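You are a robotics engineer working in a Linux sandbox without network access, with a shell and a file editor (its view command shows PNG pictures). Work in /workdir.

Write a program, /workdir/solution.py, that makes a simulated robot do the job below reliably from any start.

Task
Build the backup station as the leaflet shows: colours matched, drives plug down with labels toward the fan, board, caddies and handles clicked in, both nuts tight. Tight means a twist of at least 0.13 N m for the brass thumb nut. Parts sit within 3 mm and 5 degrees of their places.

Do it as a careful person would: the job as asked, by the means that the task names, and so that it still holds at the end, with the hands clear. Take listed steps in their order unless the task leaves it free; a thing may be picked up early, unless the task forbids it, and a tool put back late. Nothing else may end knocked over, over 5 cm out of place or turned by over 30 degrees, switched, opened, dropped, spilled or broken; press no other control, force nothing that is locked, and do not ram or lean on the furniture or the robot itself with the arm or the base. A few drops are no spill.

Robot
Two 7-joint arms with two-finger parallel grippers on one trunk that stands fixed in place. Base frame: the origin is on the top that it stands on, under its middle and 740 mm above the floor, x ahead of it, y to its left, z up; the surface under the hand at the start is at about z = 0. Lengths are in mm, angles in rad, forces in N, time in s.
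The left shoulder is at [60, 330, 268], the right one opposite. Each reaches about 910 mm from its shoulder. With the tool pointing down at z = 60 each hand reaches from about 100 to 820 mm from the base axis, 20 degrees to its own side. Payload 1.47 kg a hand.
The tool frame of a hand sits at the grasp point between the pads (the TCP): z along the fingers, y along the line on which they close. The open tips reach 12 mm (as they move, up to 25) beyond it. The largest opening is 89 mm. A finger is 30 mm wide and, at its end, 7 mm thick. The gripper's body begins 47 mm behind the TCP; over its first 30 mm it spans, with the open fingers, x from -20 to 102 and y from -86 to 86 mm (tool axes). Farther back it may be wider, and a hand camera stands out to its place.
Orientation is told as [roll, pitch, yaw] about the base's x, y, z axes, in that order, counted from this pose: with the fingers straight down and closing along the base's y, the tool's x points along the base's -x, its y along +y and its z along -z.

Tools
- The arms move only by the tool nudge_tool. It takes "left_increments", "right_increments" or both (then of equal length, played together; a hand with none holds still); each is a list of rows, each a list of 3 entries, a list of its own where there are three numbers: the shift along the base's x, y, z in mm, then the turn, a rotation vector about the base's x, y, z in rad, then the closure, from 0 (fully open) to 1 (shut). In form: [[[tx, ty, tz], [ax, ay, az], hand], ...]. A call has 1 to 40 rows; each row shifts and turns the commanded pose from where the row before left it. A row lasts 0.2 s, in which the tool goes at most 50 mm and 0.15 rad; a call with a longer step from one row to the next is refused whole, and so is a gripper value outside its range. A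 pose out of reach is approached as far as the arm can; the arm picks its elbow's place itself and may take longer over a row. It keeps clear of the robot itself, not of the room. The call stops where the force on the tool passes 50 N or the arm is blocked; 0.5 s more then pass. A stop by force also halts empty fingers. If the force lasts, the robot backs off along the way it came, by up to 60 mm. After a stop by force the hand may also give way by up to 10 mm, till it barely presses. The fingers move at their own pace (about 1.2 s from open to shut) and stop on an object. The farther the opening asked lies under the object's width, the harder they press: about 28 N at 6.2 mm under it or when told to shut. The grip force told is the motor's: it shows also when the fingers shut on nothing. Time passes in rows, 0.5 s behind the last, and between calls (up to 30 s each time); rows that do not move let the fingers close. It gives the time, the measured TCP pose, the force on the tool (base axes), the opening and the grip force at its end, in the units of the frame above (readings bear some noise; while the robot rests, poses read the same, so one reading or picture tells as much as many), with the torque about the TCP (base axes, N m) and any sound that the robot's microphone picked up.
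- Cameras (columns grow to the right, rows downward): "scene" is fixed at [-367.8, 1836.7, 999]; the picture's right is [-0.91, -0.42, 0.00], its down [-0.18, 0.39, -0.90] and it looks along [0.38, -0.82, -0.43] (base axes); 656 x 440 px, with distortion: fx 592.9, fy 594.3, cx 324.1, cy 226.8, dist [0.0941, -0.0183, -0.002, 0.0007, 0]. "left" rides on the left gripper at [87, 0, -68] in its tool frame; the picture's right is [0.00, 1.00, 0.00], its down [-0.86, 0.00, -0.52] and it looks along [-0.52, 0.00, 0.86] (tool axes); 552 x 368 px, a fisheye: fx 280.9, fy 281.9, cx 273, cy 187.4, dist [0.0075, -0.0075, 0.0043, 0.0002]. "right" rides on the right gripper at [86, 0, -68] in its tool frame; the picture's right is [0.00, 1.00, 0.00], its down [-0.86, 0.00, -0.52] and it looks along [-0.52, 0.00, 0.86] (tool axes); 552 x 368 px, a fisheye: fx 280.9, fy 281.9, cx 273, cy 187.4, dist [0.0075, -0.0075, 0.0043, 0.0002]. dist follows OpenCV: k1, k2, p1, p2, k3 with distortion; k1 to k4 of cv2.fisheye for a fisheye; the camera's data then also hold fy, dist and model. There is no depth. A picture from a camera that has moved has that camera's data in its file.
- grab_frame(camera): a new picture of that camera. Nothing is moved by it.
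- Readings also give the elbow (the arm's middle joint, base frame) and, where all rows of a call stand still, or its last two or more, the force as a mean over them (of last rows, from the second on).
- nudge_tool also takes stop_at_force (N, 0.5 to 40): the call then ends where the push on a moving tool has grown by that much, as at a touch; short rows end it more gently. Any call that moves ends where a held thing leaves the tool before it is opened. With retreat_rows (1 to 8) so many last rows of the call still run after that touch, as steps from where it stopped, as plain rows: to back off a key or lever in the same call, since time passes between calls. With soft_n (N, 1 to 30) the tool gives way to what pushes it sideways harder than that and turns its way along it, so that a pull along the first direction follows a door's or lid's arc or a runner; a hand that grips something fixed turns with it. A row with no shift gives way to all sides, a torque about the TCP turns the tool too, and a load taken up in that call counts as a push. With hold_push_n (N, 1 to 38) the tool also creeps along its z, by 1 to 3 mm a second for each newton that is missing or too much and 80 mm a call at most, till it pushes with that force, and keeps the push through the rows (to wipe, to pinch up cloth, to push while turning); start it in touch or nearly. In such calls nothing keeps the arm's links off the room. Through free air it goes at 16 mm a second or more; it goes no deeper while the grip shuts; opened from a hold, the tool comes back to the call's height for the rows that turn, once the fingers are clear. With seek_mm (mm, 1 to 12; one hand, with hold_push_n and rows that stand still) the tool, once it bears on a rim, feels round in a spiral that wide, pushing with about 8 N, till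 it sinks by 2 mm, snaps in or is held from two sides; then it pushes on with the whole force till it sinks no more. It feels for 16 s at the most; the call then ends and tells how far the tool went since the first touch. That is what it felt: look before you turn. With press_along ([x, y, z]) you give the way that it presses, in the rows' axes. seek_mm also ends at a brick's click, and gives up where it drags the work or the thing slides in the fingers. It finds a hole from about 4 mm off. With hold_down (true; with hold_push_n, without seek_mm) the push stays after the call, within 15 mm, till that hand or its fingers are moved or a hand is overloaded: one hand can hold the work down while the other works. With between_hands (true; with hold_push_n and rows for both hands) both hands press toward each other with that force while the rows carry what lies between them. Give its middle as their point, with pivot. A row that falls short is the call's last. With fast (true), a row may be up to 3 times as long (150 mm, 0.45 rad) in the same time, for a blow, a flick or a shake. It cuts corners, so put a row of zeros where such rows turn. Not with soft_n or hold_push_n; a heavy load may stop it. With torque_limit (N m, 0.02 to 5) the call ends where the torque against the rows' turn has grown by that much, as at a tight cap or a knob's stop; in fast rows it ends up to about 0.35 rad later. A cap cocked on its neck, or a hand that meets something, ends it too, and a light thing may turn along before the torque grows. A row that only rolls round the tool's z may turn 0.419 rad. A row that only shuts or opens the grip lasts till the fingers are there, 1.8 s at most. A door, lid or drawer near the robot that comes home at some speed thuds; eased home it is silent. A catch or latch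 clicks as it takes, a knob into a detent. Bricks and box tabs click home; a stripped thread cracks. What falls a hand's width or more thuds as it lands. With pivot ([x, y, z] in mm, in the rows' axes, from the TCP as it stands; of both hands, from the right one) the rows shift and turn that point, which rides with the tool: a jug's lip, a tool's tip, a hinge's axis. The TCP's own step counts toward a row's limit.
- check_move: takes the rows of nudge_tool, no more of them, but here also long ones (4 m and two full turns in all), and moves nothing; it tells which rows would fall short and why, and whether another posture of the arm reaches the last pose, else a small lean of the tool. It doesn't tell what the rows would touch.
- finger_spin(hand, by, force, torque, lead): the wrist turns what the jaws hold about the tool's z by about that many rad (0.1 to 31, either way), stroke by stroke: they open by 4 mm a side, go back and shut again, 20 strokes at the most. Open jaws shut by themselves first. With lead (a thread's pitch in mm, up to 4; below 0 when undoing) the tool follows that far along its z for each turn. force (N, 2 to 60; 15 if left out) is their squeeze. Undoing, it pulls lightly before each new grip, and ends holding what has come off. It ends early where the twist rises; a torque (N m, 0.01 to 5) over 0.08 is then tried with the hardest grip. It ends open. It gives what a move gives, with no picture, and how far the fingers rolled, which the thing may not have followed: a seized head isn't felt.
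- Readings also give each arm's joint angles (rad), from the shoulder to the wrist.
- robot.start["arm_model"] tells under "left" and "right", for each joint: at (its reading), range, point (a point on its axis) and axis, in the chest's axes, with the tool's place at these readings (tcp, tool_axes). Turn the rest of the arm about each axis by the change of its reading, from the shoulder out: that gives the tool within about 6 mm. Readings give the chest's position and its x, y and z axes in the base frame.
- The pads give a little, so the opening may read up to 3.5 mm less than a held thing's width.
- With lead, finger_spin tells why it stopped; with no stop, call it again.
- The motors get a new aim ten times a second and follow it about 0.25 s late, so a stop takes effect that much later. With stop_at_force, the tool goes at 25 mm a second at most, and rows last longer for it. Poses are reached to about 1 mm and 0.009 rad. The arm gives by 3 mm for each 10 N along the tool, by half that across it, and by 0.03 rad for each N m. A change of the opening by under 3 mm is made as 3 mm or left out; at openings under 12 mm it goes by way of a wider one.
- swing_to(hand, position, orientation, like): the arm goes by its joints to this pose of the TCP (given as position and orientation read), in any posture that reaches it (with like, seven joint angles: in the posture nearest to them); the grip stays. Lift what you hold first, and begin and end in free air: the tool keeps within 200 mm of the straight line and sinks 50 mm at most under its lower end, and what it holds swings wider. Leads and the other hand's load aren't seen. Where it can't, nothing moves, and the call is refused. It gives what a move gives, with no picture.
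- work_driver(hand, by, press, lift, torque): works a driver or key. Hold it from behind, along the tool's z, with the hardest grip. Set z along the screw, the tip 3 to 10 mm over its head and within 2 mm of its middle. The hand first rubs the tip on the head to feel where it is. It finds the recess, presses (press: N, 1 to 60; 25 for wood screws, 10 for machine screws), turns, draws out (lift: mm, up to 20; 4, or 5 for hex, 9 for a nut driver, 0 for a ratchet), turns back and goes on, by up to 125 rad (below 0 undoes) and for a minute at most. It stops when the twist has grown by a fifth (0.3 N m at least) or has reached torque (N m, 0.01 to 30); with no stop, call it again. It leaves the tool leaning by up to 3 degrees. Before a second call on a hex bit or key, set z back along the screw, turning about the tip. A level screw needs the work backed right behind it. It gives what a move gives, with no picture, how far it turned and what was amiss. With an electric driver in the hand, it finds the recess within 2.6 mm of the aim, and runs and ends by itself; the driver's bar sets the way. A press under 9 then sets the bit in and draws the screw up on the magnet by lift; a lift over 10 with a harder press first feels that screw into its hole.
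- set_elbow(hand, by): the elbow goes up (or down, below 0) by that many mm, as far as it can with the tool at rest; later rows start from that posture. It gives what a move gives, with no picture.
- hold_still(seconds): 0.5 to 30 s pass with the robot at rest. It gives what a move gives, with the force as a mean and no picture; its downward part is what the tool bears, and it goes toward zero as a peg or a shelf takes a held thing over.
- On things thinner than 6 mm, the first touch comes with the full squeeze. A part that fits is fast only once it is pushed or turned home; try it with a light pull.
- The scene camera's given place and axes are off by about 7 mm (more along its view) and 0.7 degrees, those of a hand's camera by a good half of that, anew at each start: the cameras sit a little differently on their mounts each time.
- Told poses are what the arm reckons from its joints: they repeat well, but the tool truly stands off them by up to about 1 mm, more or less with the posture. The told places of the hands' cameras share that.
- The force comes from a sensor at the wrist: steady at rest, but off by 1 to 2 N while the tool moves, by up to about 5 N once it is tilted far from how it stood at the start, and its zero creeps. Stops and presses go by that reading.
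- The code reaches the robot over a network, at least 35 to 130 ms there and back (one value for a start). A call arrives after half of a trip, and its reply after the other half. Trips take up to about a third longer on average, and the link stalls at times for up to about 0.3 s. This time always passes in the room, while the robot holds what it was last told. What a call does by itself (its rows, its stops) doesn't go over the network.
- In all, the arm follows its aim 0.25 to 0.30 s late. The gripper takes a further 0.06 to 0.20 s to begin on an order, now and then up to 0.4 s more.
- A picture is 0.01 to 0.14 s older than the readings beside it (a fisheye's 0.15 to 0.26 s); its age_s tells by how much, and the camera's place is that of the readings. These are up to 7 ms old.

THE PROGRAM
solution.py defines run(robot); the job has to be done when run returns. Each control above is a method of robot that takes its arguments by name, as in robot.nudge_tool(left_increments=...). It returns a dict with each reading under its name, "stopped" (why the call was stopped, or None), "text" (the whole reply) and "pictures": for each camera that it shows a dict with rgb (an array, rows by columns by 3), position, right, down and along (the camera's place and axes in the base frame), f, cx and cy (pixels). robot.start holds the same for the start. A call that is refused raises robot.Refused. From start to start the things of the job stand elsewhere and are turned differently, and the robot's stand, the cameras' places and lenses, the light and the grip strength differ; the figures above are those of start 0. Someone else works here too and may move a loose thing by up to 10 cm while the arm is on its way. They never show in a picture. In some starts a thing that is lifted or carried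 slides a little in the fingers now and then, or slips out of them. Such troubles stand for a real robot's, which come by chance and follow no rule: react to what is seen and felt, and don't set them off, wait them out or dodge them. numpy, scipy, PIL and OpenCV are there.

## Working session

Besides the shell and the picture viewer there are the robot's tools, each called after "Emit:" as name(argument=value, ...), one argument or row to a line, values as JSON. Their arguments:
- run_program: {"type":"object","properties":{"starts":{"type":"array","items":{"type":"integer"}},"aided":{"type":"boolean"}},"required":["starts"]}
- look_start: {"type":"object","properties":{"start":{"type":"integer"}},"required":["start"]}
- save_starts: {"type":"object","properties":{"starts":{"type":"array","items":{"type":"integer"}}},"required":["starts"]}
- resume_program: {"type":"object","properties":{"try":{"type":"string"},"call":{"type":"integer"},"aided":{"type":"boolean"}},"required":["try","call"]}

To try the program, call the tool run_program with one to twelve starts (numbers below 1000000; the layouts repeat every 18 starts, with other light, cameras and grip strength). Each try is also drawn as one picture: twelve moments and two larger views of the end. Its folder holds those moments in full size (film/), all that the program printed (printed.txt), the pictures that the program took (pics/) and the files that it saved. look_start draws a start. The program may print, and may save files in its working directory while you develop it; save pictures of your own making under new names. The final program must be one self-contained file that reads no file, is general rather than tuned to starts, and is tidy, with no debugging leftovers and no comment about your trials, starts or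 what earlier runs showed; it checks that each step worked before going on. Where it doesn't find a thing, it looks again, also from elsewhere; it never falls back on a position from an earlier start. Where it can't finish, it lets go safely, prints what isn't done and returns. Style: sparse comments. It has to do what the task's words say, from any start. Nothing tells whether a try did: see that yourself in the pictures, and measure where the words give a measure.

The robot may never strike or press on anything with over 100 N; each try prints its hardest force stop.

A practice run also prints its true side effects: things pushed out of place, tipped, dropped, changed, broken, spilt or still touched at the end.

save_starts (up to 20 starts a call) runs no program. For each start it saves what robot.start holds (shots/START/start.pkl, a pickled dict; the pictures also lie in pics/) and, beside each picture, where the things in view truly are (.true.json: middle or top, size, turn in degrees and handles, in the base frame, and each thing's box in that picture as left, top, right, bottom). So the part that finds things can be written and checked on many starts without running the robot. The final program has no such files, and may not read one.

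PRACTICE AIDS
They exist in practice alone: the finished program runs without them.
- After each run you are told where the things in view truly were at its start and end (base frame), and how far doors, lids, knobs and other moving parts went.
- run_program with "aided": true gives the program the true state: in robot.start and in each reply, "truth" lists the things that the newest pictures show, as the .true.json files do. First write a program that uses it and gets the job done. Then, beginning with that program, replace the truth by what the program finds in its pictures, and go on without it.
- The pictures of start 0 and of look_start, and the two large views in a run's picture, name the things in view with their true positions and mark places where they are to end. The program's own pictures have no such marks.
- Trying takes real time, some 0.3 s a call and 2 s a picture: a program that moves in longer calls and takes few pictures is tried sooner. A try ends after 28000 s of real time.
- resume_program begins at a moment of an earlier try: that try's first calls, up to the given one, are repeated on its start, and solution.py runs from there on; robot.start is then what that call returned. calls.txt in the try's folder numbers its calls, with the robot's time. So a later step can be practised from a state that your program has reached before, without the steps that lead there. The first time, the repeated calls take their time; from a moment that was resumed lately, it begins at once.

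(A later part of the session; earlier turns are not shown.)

```bash
cd /workdir/dev; cat src/e_find.py
```

```text
# ---------------------------------------------------------------- finding things

BENCH = Plan((430, -150), (560, 1000), 3)


def block(pose, u0, u1, v0, v1, z0, z1):
    """An obstacle: the pose of a box's middle and its half sizes."""
    return pose @ shift((u0 + u1) / 2, (v0 + v1) / 2, (z0 + z1) / 2), np.abs([u1 - u0, v1 - v0, z1 - z0]) / 2


def bare_table(views):
    hits, seen = tint_share(views, "table", BENCH.at(0))
    return BENCH.morph(hits > 0.5, cv2.MORPH_OPEN, 12), seen > 0.9


def find_walls(views):
    """The straight ends of the table top to the right and ahead, taken to be walls."""
    bare, seen = bare_table(views)
    bare = BENCH.morph(bare, cv2.MORPH_OPEN, 33)
    rim = BENCH.xy[bare & BENCH.morph(seen & ~bare, cv2.MORPH_DILATE, 9)]
    walls = {}
    for name, around in (("side wall", -PI / 2), ("front wall", 0)):
        angles = around + span(0.6, 0.005)
        depth = rim @ [np.cos(angles), np.sin(angles)]
        end = np.percentile(depth, 99.7, axis=0)
        support = np.clip(1 - abs(end - 3 - depth) / 8, 0, 1).sum(0)
        best = support.argmax()
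        if support[best] * BENCH.step > 60:
            walls[name] = block(turn(z=angles[best]), end[best], end[best] + 600, -2000, 2000, -100, 2000)
    return walls


MOUNT_DOUBT = (2.5, 2.5, 6, 0.008, 0.008, 0.008)
ARM_DOUBT = (0.4, 0.4, 0.4, 0.0015, 0.0015, 0.0015)


def finger_view(view):
    whole = copy.copy(view)
    whole.free = np.pad(np.ones_like(view.free)[3:-3, 3:-3], 3)
    return whole


def mount_from_fingers(view):
    """Where the camera sits on its hand, told from the outline of the open fingers."""
    mount = inv(view.tool) @ view.pose
    fingers = finger_shape(view.opening).moved(inv(mount))
    steps = lattice(span(9, 1), span(9, 1), span(18, 1.5), [0], [0], [0])
    return mount @ inv(locate([finger_view(view)], fingers, view.pose, steps, MOUNT_DOUBT, 3)[0]) @ view.pose


def mount_from_housing(views, housing):
    """The camera's mount and the housing's pose, from views of the housing all round."""
    fingers, wholes = finger_shape(views[0].opening), [finger_view(view) for view in views]

    def scene(numbers):
        terms, undo = [], inv(twist(numbers[:6]))
        for view, whole, error in zip(views, wholes, numbers[12:].reshape(-1, 6)):
            seeming = view.pose @ undo @ inv(view.pose) @ view.tool
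            terms += [(whole, fingers, seeming, ()),
                      (view, HOUSING, seeming @ twist(error) @ inv(view.tool) @ housing @ twist(numbers[6:12]), ())]
        return terms

    spread = np.r_[MOUNT_DOUBT, 3, 3, 0.15, 0.001, 0.001, 0.02, np.tile(ARM_DOUBT, len(views))]
    numbers, share = adjust(scene, spread, (7, 5, 4, 3, 2, 1.5, 1.5))
    return inv(views[0].tool) @ views[0].pose @ twist(numbers[:6]), housing @ twist(numbers[6:12]), share


def peaks(plan, layer, ground, size, count, margin=8):
    """The poses where a patch of this size stands out most in a layer, with its ground showing round it."""
    grid = Plan((0, 0), [norm(size) / 2 + margin] * 2, plan.step).xy
    best, turned = np.full(layer.shape, -1.0), np.zeros(layer.shape)
    for angle in np.arange(0, PI, 8 / size[1]) if size[1] > size[0] else [0]:
        out = (abs(grid @ turn(z=angle)[:2, :2]) - size / 2).max(-1)
        inner, outer = np.clip(0.5 - out / plan.step, 0, 1), (out > 1.5) & (out < margin + 1.5)
        inner, outer = inner / inner.sum(), outer / outer.sum()
        score = cv2.filter2D(layer, -1, inner - 0.8 * outer) * np.minimum(1.4 * cv2.filter2D(ground, -1, outer), 1)
        turned[score > best], best = angle, np.maximum(score, best)
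    found = []
    for _ in range(count):
        at = np.unravel_index(best.argmax(), best.shape)
        found.append((shift(*plan.xy[at]) @ turn(z=turned[at]), best[at]))
        best[(abs((plan.xy - plan.xy[at]) @ found[-1][0][:2, :2]) < (0.7 * size + 8)).all(-1)] = -1
    return found


def settle(views, kind, spot, doubt=6.0, rests=None, sway=None):
    """The pose in which a thing near a spot on the bench best matches the views, and how well it does."""
    best, sway = (spot, 0.0), sway or doubt / kind.patch[1] * (kind.patch[1] > kind.patch[0])
    steps = lattice(span(doubt, 1), span(doubt, 1), [0], [0], [0], np.unique(np.linspace(-1.5, 1.5, 9) * sway))
    for rest in rests or kind.rests:
        shape, play = (NUT_ON_SIDE, 0.15) if kind is NUT and not upright(rest) else (kind.shape, sway + 1e-4)
        pose, share = locate(views, shape.moved(rest), spot, steps, (3, 3, 0.2, 0.002, 0.002, play),
                             blockers=[(RACK, spot)] * (kind.rests is RACKED))
        best = max(best, (pose @ rest, share), key=lambda found: found[1])
    return best


def examine(views, kind, pose):
    """A thing's pose, and whether it is there: all views tell how it lies, the last one where exactly."""
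    rests, doubt, sway = kind.rests, 8, None
    if len(views) > 1:
        pose, doubt = settle(views, kind, footprint(kind, pose), 8)[0], 2
        sway = 0.002 if kind.rests is RACKED else None
        rests = [min(rests, key=lambda rest: apart(footprint(kind, pose) @ rest, pose)[1])]
    elif kind is NUT:
        pose = next((found for merit, found in sightings(views, NUT, Plan(pose[:2, 3], (42, 42), 1.5), 1) if merit > 0.3), pose)
    pose, share = settle(views[-1:], kind, footprint(kind, pose), doubt, rests, sway)
    hits, seen = tint_share(views[-1:], kind.tint, apply(pose, np.vstack([cells(*box.T, 6) for box in kind.shape.boxes])))
    tinted = hits.sum() / max(seen.sum(), 1)
    note("  close", views[-1].hand, "-", share, tinted, pose)  #D
    return pose, share > (0.28 if tinted > 0.95 else 0.42) and (tinted > 0.6 or kind is not NUT)


def crowding(views, tool, opening):
    """The share of the fingers' way down that no view shows to be free."""
    sides = np.outer((-1, 1), opening / 2 + np.array([1, 5, 9])).ravel()
    points = apply(tool, lattice(span(17, 3.4), sides, tip_reach(opening) - np.array([0, 10, 20])))
    hits, seen = tint_share(views, "table", points)
    return np.mean(np.logical_and(hits < 0.3, seen > 0.5))


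def sightings(views, kind, plan=BENCH, count=8):
    """Merit and pose of each place where the views show a thing of this kind, the likeliest first."""
    hits, seen = tint_share(views, kind.tint, plan.at(kind.patch[2]))
    if kind.rests is RACKED:
        ground = tint_share(views, "wood", plan.at(RACK_TOP))[0]
    else:
        ground = tint_share(views, "table", plan.at(0))[0]
        seen = 0.3 * seen + 0.7 * (hits + tint_share(views, "table", plan.at(kind.patch[2]))[0])
    found = []
    for spot, contrast in peaks(plan, hits / np.maximum(seen, 1), np.minimum(ground, 1), kind.patch[:2], count):
        top = apply(spot, [(0, 0, kind.patch[2])])
        points = apply(spot, lattice(span(kind.patch[0] / 2, 3), span(kind.patch[1] / 2, 3), kind.patch[2:]))
        near = sorted((view for view in views if lookup(view.mask(kind.tint), view.project(points)).mean() > 0.35),
                      key=lambda view: norm(view.eye - top[0]))
        if contrast > 0.15 and near:
            pose, share = settle(near[:3], kind, spot, 6 + kind.patch[0] / 12)
            found.append((share * contrast ** 0.5, pose))
    return sorted(found, key=lambda sighting: -sighting[0])


def paint(mask, view, blocks, value):
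    for pose, half in blocks:
        for middle in cells(-half, half, 45):
            corners = apply(pose, middle + lattice(*[(-1, 1)] * 3) * half / (half // 22.5 + 1))
            cv2.fillConvexPoly(mask, cv2.convexHull(np.rint(view.project(corners)).astype(np.int32)), value)


def novelty(view, kind, bare, racks, others):
    """Above 0 where a view shows the kind's colour in place of bare bench or rack, below 0 where it shows these."""
    was_bare = np.zeros(view.free.shape, np.uint8)
    column, row = np.clip(np.rint(view.project(bare)), 0, np.array(was_bare.shape[::-1]) - 1).astype(int).T
    was_bare[row, column] = 1
    was_bare = cv2.erode(cv2.dilate(was_bare, np.ones((5, 5))), np.ones((9, 9)))
    paint(was_bare, view, racks, 1)
    paint(was_bare, view, others, 0)
    ground = np.maximum(view.mask("table"), view.mask("wood"))
    if kind.tint in BAYS:
        own = view.mask(kind.tint) * (1 + was_bare) / 2
    else:
        own = np.maximum(view.free * (view.hsv[..., 1] < 0.25), view.mask("blue") * (kind is BOARD)) * (1 - ground) * was_bare
    slope = norm(np.dstack([cv2.Sobel(view.rgb, -1, *order) for order in ((0, 1), (1, 0))])) / (0.16 + 0.6 * norm(view.rgb))
    edge = cv2.GaussianBlur(np.tanh(slope), (0, 0), 1)
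    return cv2.dilate(own, np.ones((3, 3))) * (0.5 + edge) - 1.5 * cv2.erode(ground, np.ones((3, 3)))


def find_fallen(views, novelties, kind, near, blockers, dice, count=30000):
    """The pose of the middle of a tall part that may stand askew, lean or lie anywhere near a pose, and how well it fits."""
    plan = Plan(near[:2, 3], (230, 230), 2.5)
    grid = np.stack([plan.at(z) for z in np.arange(-2.5, 140, 2.5)], 2).astype(np.float32)
    evidence = sum(lookup(layer, view.project(grid)) for view, layer in zip(views, novelties)) / len(views)
    evidence[..., 0] = -2
    shape = kind.shape.moved(shift(*-kind.middle))
    inner = np.vstack([cells(*box.T, 8) for box in shape.boxes])
    points = np.vstack([dice.permutation(shape.points)[:110], dice.permutation(inner)[:20]])

    def merit(poses):
        cell = np.clip(np.rint((apply(poses, points) - grid[0, 0, 0]) / 2.5), 0, np.array(evidence.shape) - 1).astype(int)
        return evidence[cell[..., 0], cell[..., 1], cell[..., 2]].mean(-1) - norm(poses[..., :2, 3] - near[:2, 3]) / 1500

    def anywhere(low, high):
        return shift(*near[:2, 3]) @ twists(dice.uniform((-200, -200, low, 0, 0, -PI), (200, 200, high, 0, 0, PI), (count, 6)))

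    on_edge = twists(np.outer(dice.integers(4, size=count), (0, 0, 0, PI / 2, 0, 0)))
    fits = []
    for poses in (near @ shift(*kind.middle) @ twists(dice.normal((0, 0, 10, 0, 0, 0), (12, 12, 8, 0.35, 0.35, 0.06), (count, 6))),
                  anywhere(kind.high[0], kind.high[0] + 3) @ turn(y=PI / 2),
                  anywhere(39, 50) @ on_edge,
                  anywhere(10, 60) @ twists(dice.normal(0, (0, 0, 0, 0, 2, 0), (count, 6))) @ on_edge):
        for keep, size in ((150, 7), (120, 5), (100, 4), (80, 3), (60, 2), (50, 1.5), (40, 1), (40, 0.7)):
            steps = dice.normal(0, np.repeat((size, size / 35), 3), (80, 6)) * (dice.random((80, 6)) < 0.6)
            trials = poses[np.argsort(-merit(poses))[:keep], None] @ twists(np.vstack([np.zeros(6), steps]))
            poses = trials[np.arange(keep), merit(trials).argmax(1)]
        distinct = []
        for pose in poses[np.argsort(-merit(poses))]:
            if all(np.greater(apart(pose, other), (4, 0.12)).any() for other in distinct):
                distinct.append(pose)
        fits += [fit(views, shape, pose, (3, 3, 3, 0.06, 0.06, 0.06), (5, 4, 3, 2, 1.5), blockers) for pose in distinct[:4]]
    return max(fits, key=lambda found: found[1] + 0.5 * merit(found[0]))


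def right_way_round(views, kind, middle, before):
    """Of the poses that give a fallen part the same outline, the one that its marks and its pose before speak for."""
    def merit(pose):
        likely = -apart(pose, before)[1] - apart(pose, before)[0] / 100
        for view in views if kind in (BOARD, DRIVE) else ():
            facing = abs(unit(view.eye - middle[:3, 3]) @ pose[:3, 0])
            likely += max(facing - 0.45, 0) * np.clip(20 * face_match(view, kind, pose), -4, 4)
        return likely

    rolls = np.arange(0, 2 * PI, PI / 2 if kind is FAN else PI if kind in (FILTER, DRIVE) else 2 * PI)
    return max((middle @ turn(x=roll) @ turn(z=yaw) @ shift(*-kind.middle) for roll, yaw in lattice(rolls, (0, PI))), key=merit)


def find_leaflet(views, housing):
    """The leaning white sheet nearest to the housing, as an obstacle."""
    lean = turn(y=PI / 6)
    sheet = apply(lean, lattice([0], span(196, 49), (8, 60, 130, 220, 305)))
    border = apply(lean, np.vstack([lattice([0], (-232, 232), span(140, 35) + 160), lattice([0], span(196, 28), (-25, -8, 338))]))

    def merit(poses):
        white, seen = tint_share(views, "white", apply(poses, sheet))
        table = tint_share(views, "table", apply(poses, np.vstack([sheet, border])))[0]
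        return white.mean(1) - 3 * table[:, :len(sheet)].mean(1) + table[:, len(sheet):].mean(1)

    pose = shift(*housing[:2, 3]) @ shift(x=150)
    for scale in (1, 0.5, 0.25, 0.1, 0.04):
        poses = pose @ twists(scale * lattice(span(150, 25), span(200, 40), [0], [0], [0], span(0.7, 0.14)))
        pose = poses[merit(poses).argmax()]
    return {"leaflet": block(pose @ lean, -4, 170, -221, 221, -100, 328)} if merit(pose[None])[0] > 1 else {}


def marks_shown(views, housing):
    """How plainly the colour marks show where this pose of the housing has them."""
    return sum(tint_share(views, colour, apply(housing, lattice(bay + span(6, 2), (-44.5, 44.5), (RIM - 4, RIM))))[0].mean()
               for colour, bay in BAYS.items())


def front_mark(view, kind, pose):
    """Above 0 if the face that x points out of looks like a drive's label or the board's heat sink."""
    if kind is DRIVE:
        face = view.project(apply(pose, lattice([5], span(26, 4), range(70, 94, 4))))
        return np.median(lookup(view.hsv, face)[:, 2]) - 0.21
    red, green, blue = lookup(view.rgb, view.project(apply(pose, lattice([8], span(10, 2), range(62, 78, 2))))).mean(0)
    return (red - blue) / (red + green + blue + 1e-6) - 0.1


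def face_match(view, kind, pose):
    """Above 0 if the face in view, front or back, looks as it should in this pose."""
    if apply(inv(pose), [view.eye])[0, 0] > 0:
        return front_mark(view, kind, pose)
    return -front_mark(view, kind, pose @ turn(z=PI))


PADS = shift(z=18)
SWAYS = lattice([0], [0], [0], span(0.06, 0.002), [0], [0])
SLIDES = lattice(span(1.2, 0.4), [0], np.arange(-1, 14, 0.5), [0], span(0.24, 0.004), [0])


def slide_in_hand(views, kind, pose):
    """Roughly where a part has got to between the pads since it was taken."""
    for steps in (SWAYS, SLIDES):
        points, _, normals = kind.shape.visible(views[-1], views[-1].tool @ pose)
        telling = np.flatnonzero((abs(normals[:, 1]) > 0.8) == (steps is SLIDES))
        telling = telling[::len(telling) // 60 + 1]
        if len(telling):
            trials, away = PADS @ twists(steps) @ inv(PADS) @ pose, norm(steps / (2, 1, 2, 0.02, 0.02, 1))
            pixels, normals = views[-1].project(apply(views[-1].tool @ trials, points[telling])), 1.2 * normals[telling]
            merit = sum(np.log1p(8 * np.tanh(contrast(view, pixels + normals, pixels - normals) / 2)).mean(1) for view in views)
            pose = trials[np.argmax(merit * (1 - 0.1 * np.tanh(away) - 0.02 * away))]
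    return pose


def pose_in_hand(views, kind, pose):
    """A held part's exact pose in the tool's frame; blur makes a thin one look thicker or thinner."""
    def scene(numbers):
        stretch = np.diag([1, 1 + numbers[6], 1, 1])
        return [(view, kind.shape, view.tool @ PADS @ twist(numbers) @ stretch @ inv(PADS) @ pose, ()) for view in views]

    if abs(pose[1, :3]) @ kind.high < 15:
        numbers, share = adjust(scene, (0.6, 0.3, 0.4, 0.006, 0.005, 0.004, 0.1), (3, 2, 1.5, 1.5))
    else:
        numbers, share = adjust(scene, (0.6, 0.3, 0.4, 0.006, 0.005, 0.02, 0.003), (4, 3, 2, 1.5, 1.5))
    return PADS @ twist(numbers) @ inv(PADS) @ pose, share
```

```bash
cd /workdir/dev; cat src/f_rig.py
```

```text
# ---------------------------------------------------------------- moving

CLEAR = 150.0
WIGGLE = (0, 0.014, -0.014, 0.03, -0.03, 0)


class Trouble(Exception):
    """A step did not go as planned."""


class NoWay(Trouble):
    """A move was not made."""


class Rig:
    """The two arms, their cameras, and the obstacles that they keep clear of."""

    def __init__(self, robot):
        self.robot, self.last = robot, robot.start
        self.arms = {hand: Arm(robot.start, hand) for hand in HANDS}
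        self.closure = {hand: 0.0 for hand in HANDS}
        self.tare = {hand: np.zeros(6) for hand in HANDS}
        self.heard, self.parking, self.refused, self.dice = "", {}, [], np.random.default_rng(0)
        self.visited = {hand: [] for hand in HANDS}
        self.load = {hand: np.zeros((0, 4)) for hand in HANDS}
        self.mount = {hand: inv(self.tool(hand)) @ picture_pose(robot.start["pictures"][hand]) for hand in HANDS}
        self.obstacles = {"table": block(np.eye(4), -2000, 2000, -2000, 2000, -500, -2),
                          "things": block(np.eye(4), 150, 900, -1100, 1000, 0, 125),
                          "mast": block(np.eye(4), -250, 45, -45, 45, 0, 1200)}

    def tool(self, hand):
        return reading_pose(self.last, hand)

    def joints(self, hand):
        return np.array(self.last[hand + "_joint angles"], float)

    def opening(self, hand):
        return self.last[hand + "_opening"]

    def force(self, hand):
        return self.last.get(hand + "_mean force", self.last[hand + "_contact_force"]) - self.tare[hand][:3]

    def lever(self, hand, frame):
        """Where in a frame's xy plane the push on the tool acts."""
        force = self.force(hand)
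        moment = 1000 * (self.last[hand + "_moment"] - self.tare[hand][3:]) + np.cross(self.tool(hand)[:3, 3] - frame[:3, 3], force)
        return (np.cross(frame[:3, 2], moment) @ frame[:3, :2]) / max(force @ frame[:3, 2], 3)

    def height(self, hand):
        return self.last[hand + "_position"][2]

    def tips(self, hand):
        return self.height(hand) - tip_reach(self.opening(hand))

    def call(self, name, **arguments):
        try:
            self.last = getattr(self.robot, name)(**arguments)
        except self.robot.Refused as refusal:
            raise NoWay(f"{name} was refused: {refusal}") from None
        self.heard += str(self.last.get("heard") or "")
        trace(self, name, arguments)  #D
        return self.last["stopped"]

    def look(self, hand):
        self.call("hold_still", seconds=0.5)
        picture = self.robot.grab_frame(camera=hand)["pictures"][hand]
        record(self, hand, picture)  #D
        return self.view(hand, picture)

    def view(self, hand, picture):
        return View(picture, hand, self.tool(hand), self.mount[hand], self.opening(hand))

    def tool_balls(self, hand, opening=None):
        return np.vstack([hand_balls(self.opening(hand) if opening is None else opening), self.load[hand]])

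    def gaps(self, centres, radii, skip=()):
        """How far each ball stays from the obstacles, beyond a margin that grows with its size."""
        gap = np.full(centres.shape[:-1], 500.0)
        for name, (pose, half) in self.obstacles.items():
            if name not in skip:
                out = abs((centres - pose[:3, 3]) @ pose[:3, :3]) - half
                gap = np.minimum(gap, norm(np.maximum(out, 0)) + np.minimum(out.max(-1), 0))
        return gap - radii - np.maximum((radii / 11) ** 2 - 2, 0)

    def leeway(self, tool, opening):
        """The spare room round a hand that is down among the things."""
        balls = hand_balls(opening)
        centres, radii = apply(tool, balls[:, :3]), balls[:, 3]
        return min(self.gaps(centres, radii, ("table", "things")).min(), (centres[:, 2] - radii - 3)[radii > 8].min())

    def room(self, hand, q, tool_balls, skip=(), beside=None):
        """The least spare room of an arm in each posture, with the other arm as it is or in the posture beside."""
        centres, radii = self.arms[hand].balls(q, tool_balls)
        gap = self.gaps(centres[:, 4:], radii[4:], skip).min(1)
        if hand not in skip:
            own = norm(centres[:, 17:, None] - centres[:, None, :8]) - radii[17:, None] - radii[:8]
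            gap = np.minimum(gap, own.min((1, 2)) - 18)
        other = other_hand(hand)
        if other not in skip:
            beside = self.joints(other) if beside is None else beside
            others, sizes = self.arms[other].balls(beside[None], self.tool_balls(other))
            big = sizes > 8
            between = norm(centres[:, :, None] - others[:, None, big]) - radii[:, None] - sizes[big]
            gap = np.minimum(gap, between.min((1, 2)) - 18)
        for arm, posture in self.refused:
            gap[(arm == hand) & (abs(q - posture).max(1) < 0.12)] = -20
        return gap

    def plan(self, hand, path, opening=None, skip=()):
        """The cost and the posture from which a hand best runs along a path of poses, with the other arm parked."""
        arm, beside = self.arms[hand], self.parking.get(other_hand(hand))
        fingers = hand_balls(self.opening(hand) if opening is None else opening)
        first, lean = arm.postures(path[0])
        cost = 1.5 * lean ** 2 + 0.15 * first[:, 2] ** 2 + 0.1 * first[:, 4] ** 2 + 0.1 * norm(first - self.joints(hand))
        order = [k for k in np.argsort(cost) if arm.slack(first[k]) > 0.1][:24]
        q, first, cost, worry = first[order], first[order], cost[order], np.zeros(len(order))
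        for pose in waypoints(path):
            if len(q):
                q = arm.follow(q, pose)
                room, slack = self.room(hand, q, fingers, (*skip, "things"), beside), arm.slack(q)
                centres, radii = arm.balls(q, fingers[:0])
                elbows = self.gaps(centres[:, 4:17], radii[4:17]).min(1)
                worry = np.maximum(worry, np.maximum(1 - elbows / 30, 0) + 2 * np.maximum(0.35 - slack, 0)
                                   + np.maximum(1.1 - q[:, 3], 0))
                good = (room > 0) & (slack > 0.1) & (q[:, 3] > 0.55)
                q, first, cost, worry = q[good], first[good], cost[good], worry[good]
        if not len(q):
            return np.inf, None
        return (cost + worry).min(), first[(cost + worry).argmin()]

    def passable(self, hand, a, b, tight_ends=(True, True)):
        """Whether a run by joints keeps clear; its tight ends may lie nearer to things than its middle."""
        count = int(abs((b - a) * (1, 1, 1, 1, 0.5, 0.5, 0.3)).max() / 0.05) + 4
        room = self.room(hand, np.linspace(a, b, count), self.tool_balls(hand))
        return bool(room.min() >= min([15, *room[[0, -1]][list(tight_ends)]]) - 2 and room[len(room) // 2] > -2)

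    def route(self, hand, goal):
        arm, here = self.arms[hand], self.joints(hand)
        if self.passable(hand, here, goal):
            return [goal]
        stops = self.visited[hand][-25:] + [self.parking[hand]]
        for q, rise in itertools.product(np.linspace(here, goal, 5), (0, 70, 160)):
            options = arm.postures(shift(z=rise) @ arm.tool(q))[0]
            options = options[(arm.slack(options) > 0.08) & (self.room(hand, options, self.tool_balls(hand)) > 18)]
            stops += list(options[np.argsort(norm(options - q))][:7:2])
        stops.sort(key=lambda q: norm(q - here) + norm(q - goal))
        strewn = self.dice.permutation(np.linspace(here, goal, 300)) + self.dice.normal(0, (0.35,) * 6 + (0.05,), (300, 7))
        stops += list(strewn[(arm.slack(strewn) > 0.08) & (self.room(hand, strewn, self.tool_balls(hand)) > 25)][:40])
        ways = [[here]]
        for way in ways:
            unreached = []
            for q in stops:
                if not self.passable(hand, way[-1], q, (len(way) == 1, False)):
                    unreached.append(q)
                elif self.passable(hand, q, goal, (False, True)):
                    return way[1:] + [q, goal]
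                else:
                    ways.append(way + [q])
            stops = unreached
        note("  no way", hand, here, goal, self.joints(other_hand(hand)))  #D
        self.refused.append((hand, goal))
        raise NoWay(f"the {hand} arm has no free way")

    def swing(self, hand, goal):
        stops = self.route(hand, goal)
        while stops:
            pose, here = self.arms[hand].tool(stops[0]), self.joints(hand)
            angles = Rotation.from_matrix((pose @ TOOL_DOWN)[:3, :3]).as_euler("xyz")
            try:
                stopped = self.call("swing_to", hand=hand, position=pose[:3, 3].tolist(), orientation=angles.tolist(),
                                    like=stops[0].tolist())
            except NoWay:
                note("  refused", hand, here, stops[0], self.joints(other_hand(hand)))  #D
                if abs(stops[0] - here).max() < 0.3:
                    self.refused += [(hand, stops[0]), (hand, goal)]
                    raise
                stops.insert(0, (here + stops[0]) / 2)
                continue
            if stopped:
                raise Trouble(stopped)
            self.visited[hand].append(stops.pop(0))

    def find_parking(self):
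        for hand in HANDS:
            x, y, _ = self.arms[hand].shoulder
            postures = [self.plan(hand, [shift(x + 230, y * out, 360) @ turn(z=PI) @ TOOL_DOWN], skip=[other_hand(hand)])[1]
                        for out in (1.3, 1.1, 0.9, 0.7)]
            self.parking[hand] = next((q for q in postures if q is not None and self.room(
                hand, q[None], self.tool_balls(hand), HANDS)[0] > 15), self.joints(hand))

    def park(self, hand):
        if abs(self.parking[hand] - self.joints(hand)).max() > 0.1:
            self.rise(hand)
            self.swing(hand, self.parking[hand])

    def reach(self, hand, path, skip=()):
        """Brings a hand to the first pose of a path, in a posture fit for the rest of it."""
        posture, other = self.plan(hand, path, skip=skip)[1], other_hand(hand)
        if posture is None:
            raise NoWay(f"the {hand} hand cannot get there")
        way = np.linspace(self.joints(hand), posture, 8)[1:]
        for pose in waypoints(path):
            way = np.vstack([way, self.arms[hand].follow(way[-1:], pose)])
        if other not in skip and self.room(hand, way, self.tool_balls(hand), (*self.obstacles, hand)).min() < 70:
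            self.park(other)
        self.swing(hand, posture)

    def nudge(self, hand, steps, **options):
        rows = [[list(map(float, step[:3])), list(map(float, step[3:])), self.closure[hand]] for step in steps]
        return self.call("nudge_tool", **{hand + "_increments": rows}, **options)

    def move(self, hand, goal, pace=20.0, **options):
        """A straight move; returns why it was stopped, if it was."""
        here = self.tool(hand)
        whole = np.r_[goal[:3, 3] - here[:3, 3], rotvec(goal @ inv(here))]
        count = min(int(max(norm(whole[:3]) / pace, norm(whole[3:]) / 0.1)) + 1, 40)
        return self.nudge(hand, [whole / count] * count, **options)

    def go(self, hand, goal, pace=20.0, **options):
        stopped = self.move(hand, goal, pace, **options)
        if stopped:
            raise Trouble(stopped)

    def rise(self, hand, height=CLEAR, pace=20.0):
        """Straight up until the hand and what it holds are above a height."""
        balls, tool = self.tool_balls(hand), self.tool(hand)
        missing = height - (apply(tool, balls[:, :3])[:, 2] - balls[:, 3]).min()
        if missing > 3:
            self.go(hand, shift(z=missing) @ tool, pace)

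    def zero(self, hand):
        self.tare[hand] = np.r_[self.tare[hand][:3] + self.force(hand), self.last[hand + "_moment"]]

    def sink(self, hand, by, pace, force):
        """Straight down until something is felt; tells whether it was."""
        stopped = by > 0.2 and self.move(hand, shift(z=-by) @ self.tool(hand), pace, stop_at_force=force)
        if stopped and "force" not in stopped:
            raise Trouble(stopped)
        return bool(stopped)

    def bear(self, hand, push):
        """Presses straight down with this force; the arm's own give would also push sideways."""
        step = self.arms[hand].give(self.joints(hand)) @ (self.force(hand) - (0, 0, push))
        count = int(norm(step) / 2.5) + 1
        self.nudge(hand, [np.r_[step / count, 0, 0, 0]] * count + [np.zeros(6)])

    def press(self, hand, push, lowest):
        """Follows what gives way under this force, no farther than to a height of the tips."""
        for _ in range(10):
            if self.force(hand)[2] < 0.85 * push and self.tips(hand) > lowest:
                self.bear(hand, push)

    def lower(self, hand, by, pace, pushes):
        """Down by so much, bearing on what stops the hand and twisting a little; tells whether it got there."""
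        goal = self.height(hand) - by
        while self.sink(hand, self.height(hand) - goal, pace, pushes[0]) and self.height(hand) > goal + 1:
            stuck = self.height(hand)
            for push, yaw in [(push, 0) for push in pushes[1:]] + [(0, yaw) for yaw in np.diff(WIGGLE)]:
                if push:
                    self.bear(hand, push)
                else:
                    self.nudge(hand, [(0, 0, 0, 0, 0, yaw)])
                if self.height(hand) < stuck - 1.5:
                    break
            note("  bore", stuck - goal, self.height(hand) - goal, push, yaw * 1000, self.force(hand))  #D
            if self.height(hand) >= stuck - 1.5:
                return False
            if norm(self.force(hand)) > 2:
                self.bear(hand, 0)
        return True

    def trim(self, hand, goal, point=(0, 0, 0)):
        """Small moves until the tool is square to the goal and a point that rides with it is in place."""
        for left in (3, 2, 1, 0):
            here = self.tool(hand)
            miss, askew = (apply(goal, [point]) - apply(here, [point]))[0], rotvec(goal @ inv(here))
            askew *= (abs(askew) > (0.007, 0.007, 0.004)) * (left > 1)
            if norm(miss * (1, 1, 0.4)) < 0.35 and not askew.any():
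                break
            self.nudge(hand, [np.r_[miss - np.cross(askew, here[:3, :3] @ point), askew]])
        note("  trim", left, inv(goal) @ self.tool(hand))  #D

    def grip(self, hand, opening):
        self.closure[hand] = float(np.clip(1 - opening / 88.9, 0, 1))
        self.nudge(hand, [np.zeros(6)])
        return self.opening(hand)
```

```bash
cd /workdir/dev; cat src/g_bench.py
```

```text
# ---------------------------------------------------------------- looking round

def footprint(kind, pose):
    """The spot on the bench under a thing, with y along its width."""
    middle = apply(pose, [kind.middle])[0]
    return shift(*middle[:2]) @ turn(z=np.arctan2(-pose[0, 1], pose[1, 1]))


def lowest_tip(tool, opening):
    return tool[2, 3] + tool[2, 2] * tip_reach(opening) - abs(tool[2, :2]) @ (15, opening / 2 + 7)


def above(tool, opening, tips=CLEAR):
    """The tool drawn back along its fingers till their tips are at a height."""
    return tool @ shift(z=(tips - lowest_tip(tool, opening)) / tool[2, 2])


class Bench:
    """Looks for the parts and keeps track of the housing."""

    def __init__(self, rig):
        self.rig, self.views, self.emptied, self.standing, self.racks = rig, [], [], [], []
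        self.housing, self.shape, self.filled, self.bare = None, HOUSING, 0, None
        for hand in HANDS:
            picture = rig.robot.start["pictures"][hand]
            rig.mount[hand] = mount_from_fingers(rig.view(hand, picture))
            self.views.append(rig.view(hand, picture))
        rig.obstacles.update(find_walls(self.views))
        rig.find_parking()

    def peer(self, poses, hands=HANDS):
        """A view from whichever of the poses is easiest to take, in a list that is empty if there is none."""
        options = [(self.rig.plan(hand, [pose])[0] + apart(pose, self.rig.tool(hand))[0] / 500, hand, pose)
                   for hand in hands for pose in poses]
        for cost, hand, pose in sorted(options, key=lambda option: option[0])[:2]:
            if cost < np.inf:
                self.rig.rise(hand)
                try:
                    self.rig.reach(hand, [pose])
                except NoWay:
                    continue
                return [self.rig.look(hand)]
        return []

    def survey(self, sweep=0):
        end = -750
        if "side wall" in self.rig.obstacles:
            wall, half = self.rig.obstacles["side wall"]
            face = wall @ shift(x=-half[0] - 150)
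            end = max(end, face[1, 3] + (face[0, 3] - 400) * face[0, 0] / face[1, 0])
        columns = np.linspace(end, 450, int((450 - end) / 300) + 2 + sweep)
        rows = ((490, 0.3), (270, 0.1)) if sweep % 2 == 0 else ((620, 0.4), (400, 0.3), (230, 0.3))
        seen = []
        for hand, own in (("left", columns[columns > -60]), ("right", columns[columns <= -60][::-1])):
            for k, y in enumerate(own):
                for x, pitch in rows[::(-1) ** k]:
                    for inward in (0, 40, 80):
                        views = self.peer([shift(x, y + inward, 330) @ turn(z=PI) @ turn(y=pitch) @ TOOL_DOWN], [hand])
                        if views:
                            seen += views
                            break
        self.views, self.emptied = seen or self.views, []

    def find_housing(self):
        for sweep in range(3):
            self.survey(sweep)
            for merit, pose in sightings(self.views, CASE, count=4)[:1]:
                note("housing", merit, pose)  #D
                if merit > 0.35:
                    self.place_housing(max((pose, pose @ turn(z=PI)), key=lambda way: marks_shown(self.views, way)))
                    self.rig.obstacles.update(find_leaflet(self.views, pose))
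                    return
        raise Trouble("the housing was not found")

    def place_housing(self, pose):
        self.housing = pose = shift(*pose[:2, 3]) @ turn(z=heading(pose))
        self.rig.obstacles["housing"] = block(pose, -112, 112, -45, 45, 0, self.shape.boxes[0, 2, 1])
        long, wide = (35, 7) if self.shape is CLOSED else (86, 39)
        self.rig.obstacles["contents"] = block(pose, -long, long, -wide, wide, 0, self.filled)
        for side in (-1, 1):
            self.rig.obstacles[f"stud {side}"] = block(pose @ shift(side * STUD), -4, 4, -4, 4, RIM, RIM + 35)

    def fill_housing(self, height):
        self.filled, self.shape = height, CLOSED if height > RIM + 30 else HOUSING
        self.place_housing(self.housing)

    def map_racks(self):
        """Notes where the bench is bare, and the parts that stand in the racks."""
        self.bare = BENCH.at(0)[bare_table(self.views)[0]]
        for kind in (BOARD, FILTER, FAN, DRIVE, *CADDIES.values()):
            found = self.candidates(kind, self.views, weakest=0.4)
            row = [pose for pose in found if abs((inv(found[0]) @ pose)[[1, 1], [0, 3]] / (0.15, 12)).max() < 1]
            for pose in row[:5 if kind is DRIVE else 1]:
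                if all(apart(pose, known)[0] > 15 for _, known in self.standing):
                    self.add_rack(footprint(kind, pose))
                    self.standing.append((kind, pose))
        note("racks", [pose[:2, 3].round() for _, pose in self.standing])  #D

    def add_rack(self, spot):
        self.rig.obstacles[f"rack {len(self.racks)}"] = block(spot, *RACK.boxes.ravel())
        self.racks.append(spot)
        self.standing = [(kind, pose) for kind, pose in self.standing if apart(pose, spot)[0] > 16]

    def neighbours(self, grow):
        return [block(pose, *np.c_[kind.low - grow, kind.high + grow].ravel()) for kind, pose in self.standing]

    def seek_fallen(self, kind, near):
        """Looks from all sides for a tall part that was lost above a pose."""
        racks = [block(spot, -40, 40, -65, 65, 0, RACK_TOP) for spot in self.racks]
        others = self.neighbours(1) + [self.rig.obstacles["housing"]]
        blockers = [(other.shape, pose) for other, pose in self.standing] + [(RACK, spot) for spot in self.racks]
        blockers = [(HOUSING, self.housing)] + [blocker for blocker in blockers if apart(blocker[1], near)[0] < 250]
        spot, views = near, []
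        for hand in HANDS:
            self.rig.grip(hand, 88)
        for yaws in (np.arange(4) + k / 2 for k in range(3)):
            for yaw in yaws * PI / 2:
                views += self.peer([spot @ turn(z=yaw + off) @ shift(-40, 0, 255) @ TOOL_DOWN for off in (-0.4, 0, 0.4)])
            if len(views) > 1:
                layers = [novelty(view, kind, self.bare, racks, others) for view in views[-7:]]
                middle, share = find_fallen(views[-7:], layers, kind, spot, blockers, self.rig.dice)
                pose = right_way_round(views[-7:], kind, middle, near)
                note("  fallen", len(views), share, inv(near) @ pose)  #D
                if share > (0.58 if len(views) < 5 else 0.52) and apart(spot, footprint(kind, pose))[0] < 60:
                    return pose
                if share > 0.45:
                    spot = footprint(kind, pose)
        raise Trouble("it fell and was not found")

    def calibrate(self, hand):
        poses = [self.housing @ turn(z=k * PI / 2) @ shift(15, 0, 230 - k % 2 * 40) @ TOOL_DOWN for k in range(4)]
        poses.sort(key=lambda pose: heading(pose))
        views = [view for pose in poses for view in self.peer([pose], [hand])]
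        if len(views) >= 2:
            mount, housing, share = mount_from_housing(views, self.housing)
            note("calibrate", hand, len(views), share, inv(self.housing) @ housing)  #D
            if share > 0.55:
                self.rig.mount[hand] = mount
                self.place_housing(housing)
                for view in self.views:
                    view.pose = view.tool @ self.rig.mount[view.hand]

    def follow_housing(self, view, blockers=()):
        """Measures the housing anew in a close view."""
        for scale in (1, 3, 8):
            steps = lattice(span(5 * scale, scale ** 0.5), span(5 * scale, scale ** 0.5), [0], [0], [0], span(0.03 * scale, 0.01 * scale ** 0.5))
            pose, share = locate([view], self.shape, self.housing, steps, (2, 2, 0.8, 0.002, 0.002, 0.01), blockers=blockers, keep=2)
            note("  housing", share, inv(self.housing) @ pose)  #D
            if share > (0.28 if self.shape is CLOSED else 0.42):
                return self.place_housing(pose)
        raise Trouble("the housing is not where it was")

    def both_faces(self, kind, pose, hand):
        """Views of a standing part from either side, and its pose with x out of the label or heat sink."""
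        spots = [shift(55, -10) @ turn(z=-PI / 2), shift(55, 10) @ turn(z=PI / 2), shift(-25) @ turn(z=PI)]
        views = []
        for face in (pose, pose @ turn(z=PI)):
            poses = [above(face @ spot @ TOOL_DOWN, 0) for spot in spots]
            views += self.peer(poses[:2], [hand]) or self.peer(poses)
        if not views:
            raise Trouble("its faces cannot be seen")
        pose = settle(views, kind, footprint(kind, pose), 8)[0]
        marks = [face_match(view, kind, pose) for view in views]
        note("  front", marks)  #D
        return views, pose if sum(marks) > 0 else pose @ turn(z=PI)

    def candidates(self, kind, views, plan=None, weakest=0.7):
        plan = plan or Plan((430, self.housing[1, 3]), (430, 530 if kind.rests is RACKED else 650), 3)
        found = [(merit, pose) for merit, pose in sightings(views, kind, plan) if merit > 0.2
                 and (abs((inv(self.housing) @ footprint(kind, pose))[:2, 3]) > (112, 45)).any()]
        note("  candidates", [(merit, pose[:2, 3]) for merit, pose in found[:5]])  #D
        if views is self.views:
            found = [(merit, pose) for merit, pose in found if merit > 0.45 * found[0][0]
                     and all(apart(pose, old)[0] > 20 for old in self.emptied)]
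        return [pose for merit, pose in found if merit > weakest * found[0][0]]

    def look_round(self, kind, pose, hand):
        """Where a fresh view from high above shows a thing that is not at its old place."""
        spot = shift(*pose[:2, 3])
        views = self.peer([spot @ turn(z=yaw) @ shift(0, 0, 330) @ turn(y=0.3) @ TOOL_DOWN for yaw in span(PI, PI / 4)], [hand])
        return self.candidates(kind, views, Plan(pose[:2, 3], (200, 200), 2.5))[:1] if views else []

    def free_spots(self, kind, hand):
        """Footprints on the bare bench between the arms, the roomiest first."""
        for y in (self.housing[1, 3] / 2 + 220, self.housing[1, 3] / 2 - 60):
            self.views += self.peer([shift(270, y, 330) @ turn(z=PI) @ turn(y=0.1) @ TOOL_DOWN], [hand])
        hits, seen = tint_share(self.views[-2:], "table", BENCH.at(0))
        taken = BENCH.morph((hits < 0.5) | (hits < 0.45 * seen), cv2.MORPH_OPEN, 9)
        room = cv2.distanceTransform(np.uint8(~taken), cv2.DIST_L2, 5) * BENCH.step
        spots = twists(lattice(range(200, 460, 20), range(-300, 320, 20), [0], [0], [0], span(PI, PI / 4)[1:]))
        spine = apply(spots, lattice(span(40 * (kind.rests is RACKED), 20), span(kind.high[1], kind.high[1] / 3), [0]))[..., :2]
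        room = lookup(room, (spine - BENCH.xy[0, 0])[..., ::-1] / BENCH.step).min(1) - kind.patch[0] / 2
        headroom = self.rig.gaps(spots[:, :3, 3] + (0, 0, RIM), 0, ("table", "things"))
        merit = np.minimum(room, 40) + np.minimum(headroom, 90) / 2 - norm(spots[:, :2, 3] - (330, 0)) / 20
        found = []
        for k in np.argsort(-merit):
            if room[k] > 12 and len(found) < 48 and all(np.greater(apart(spots[k], spot), (70, 0.5)).any() for spot in found):
                found.append(spots[k])
        return found
```

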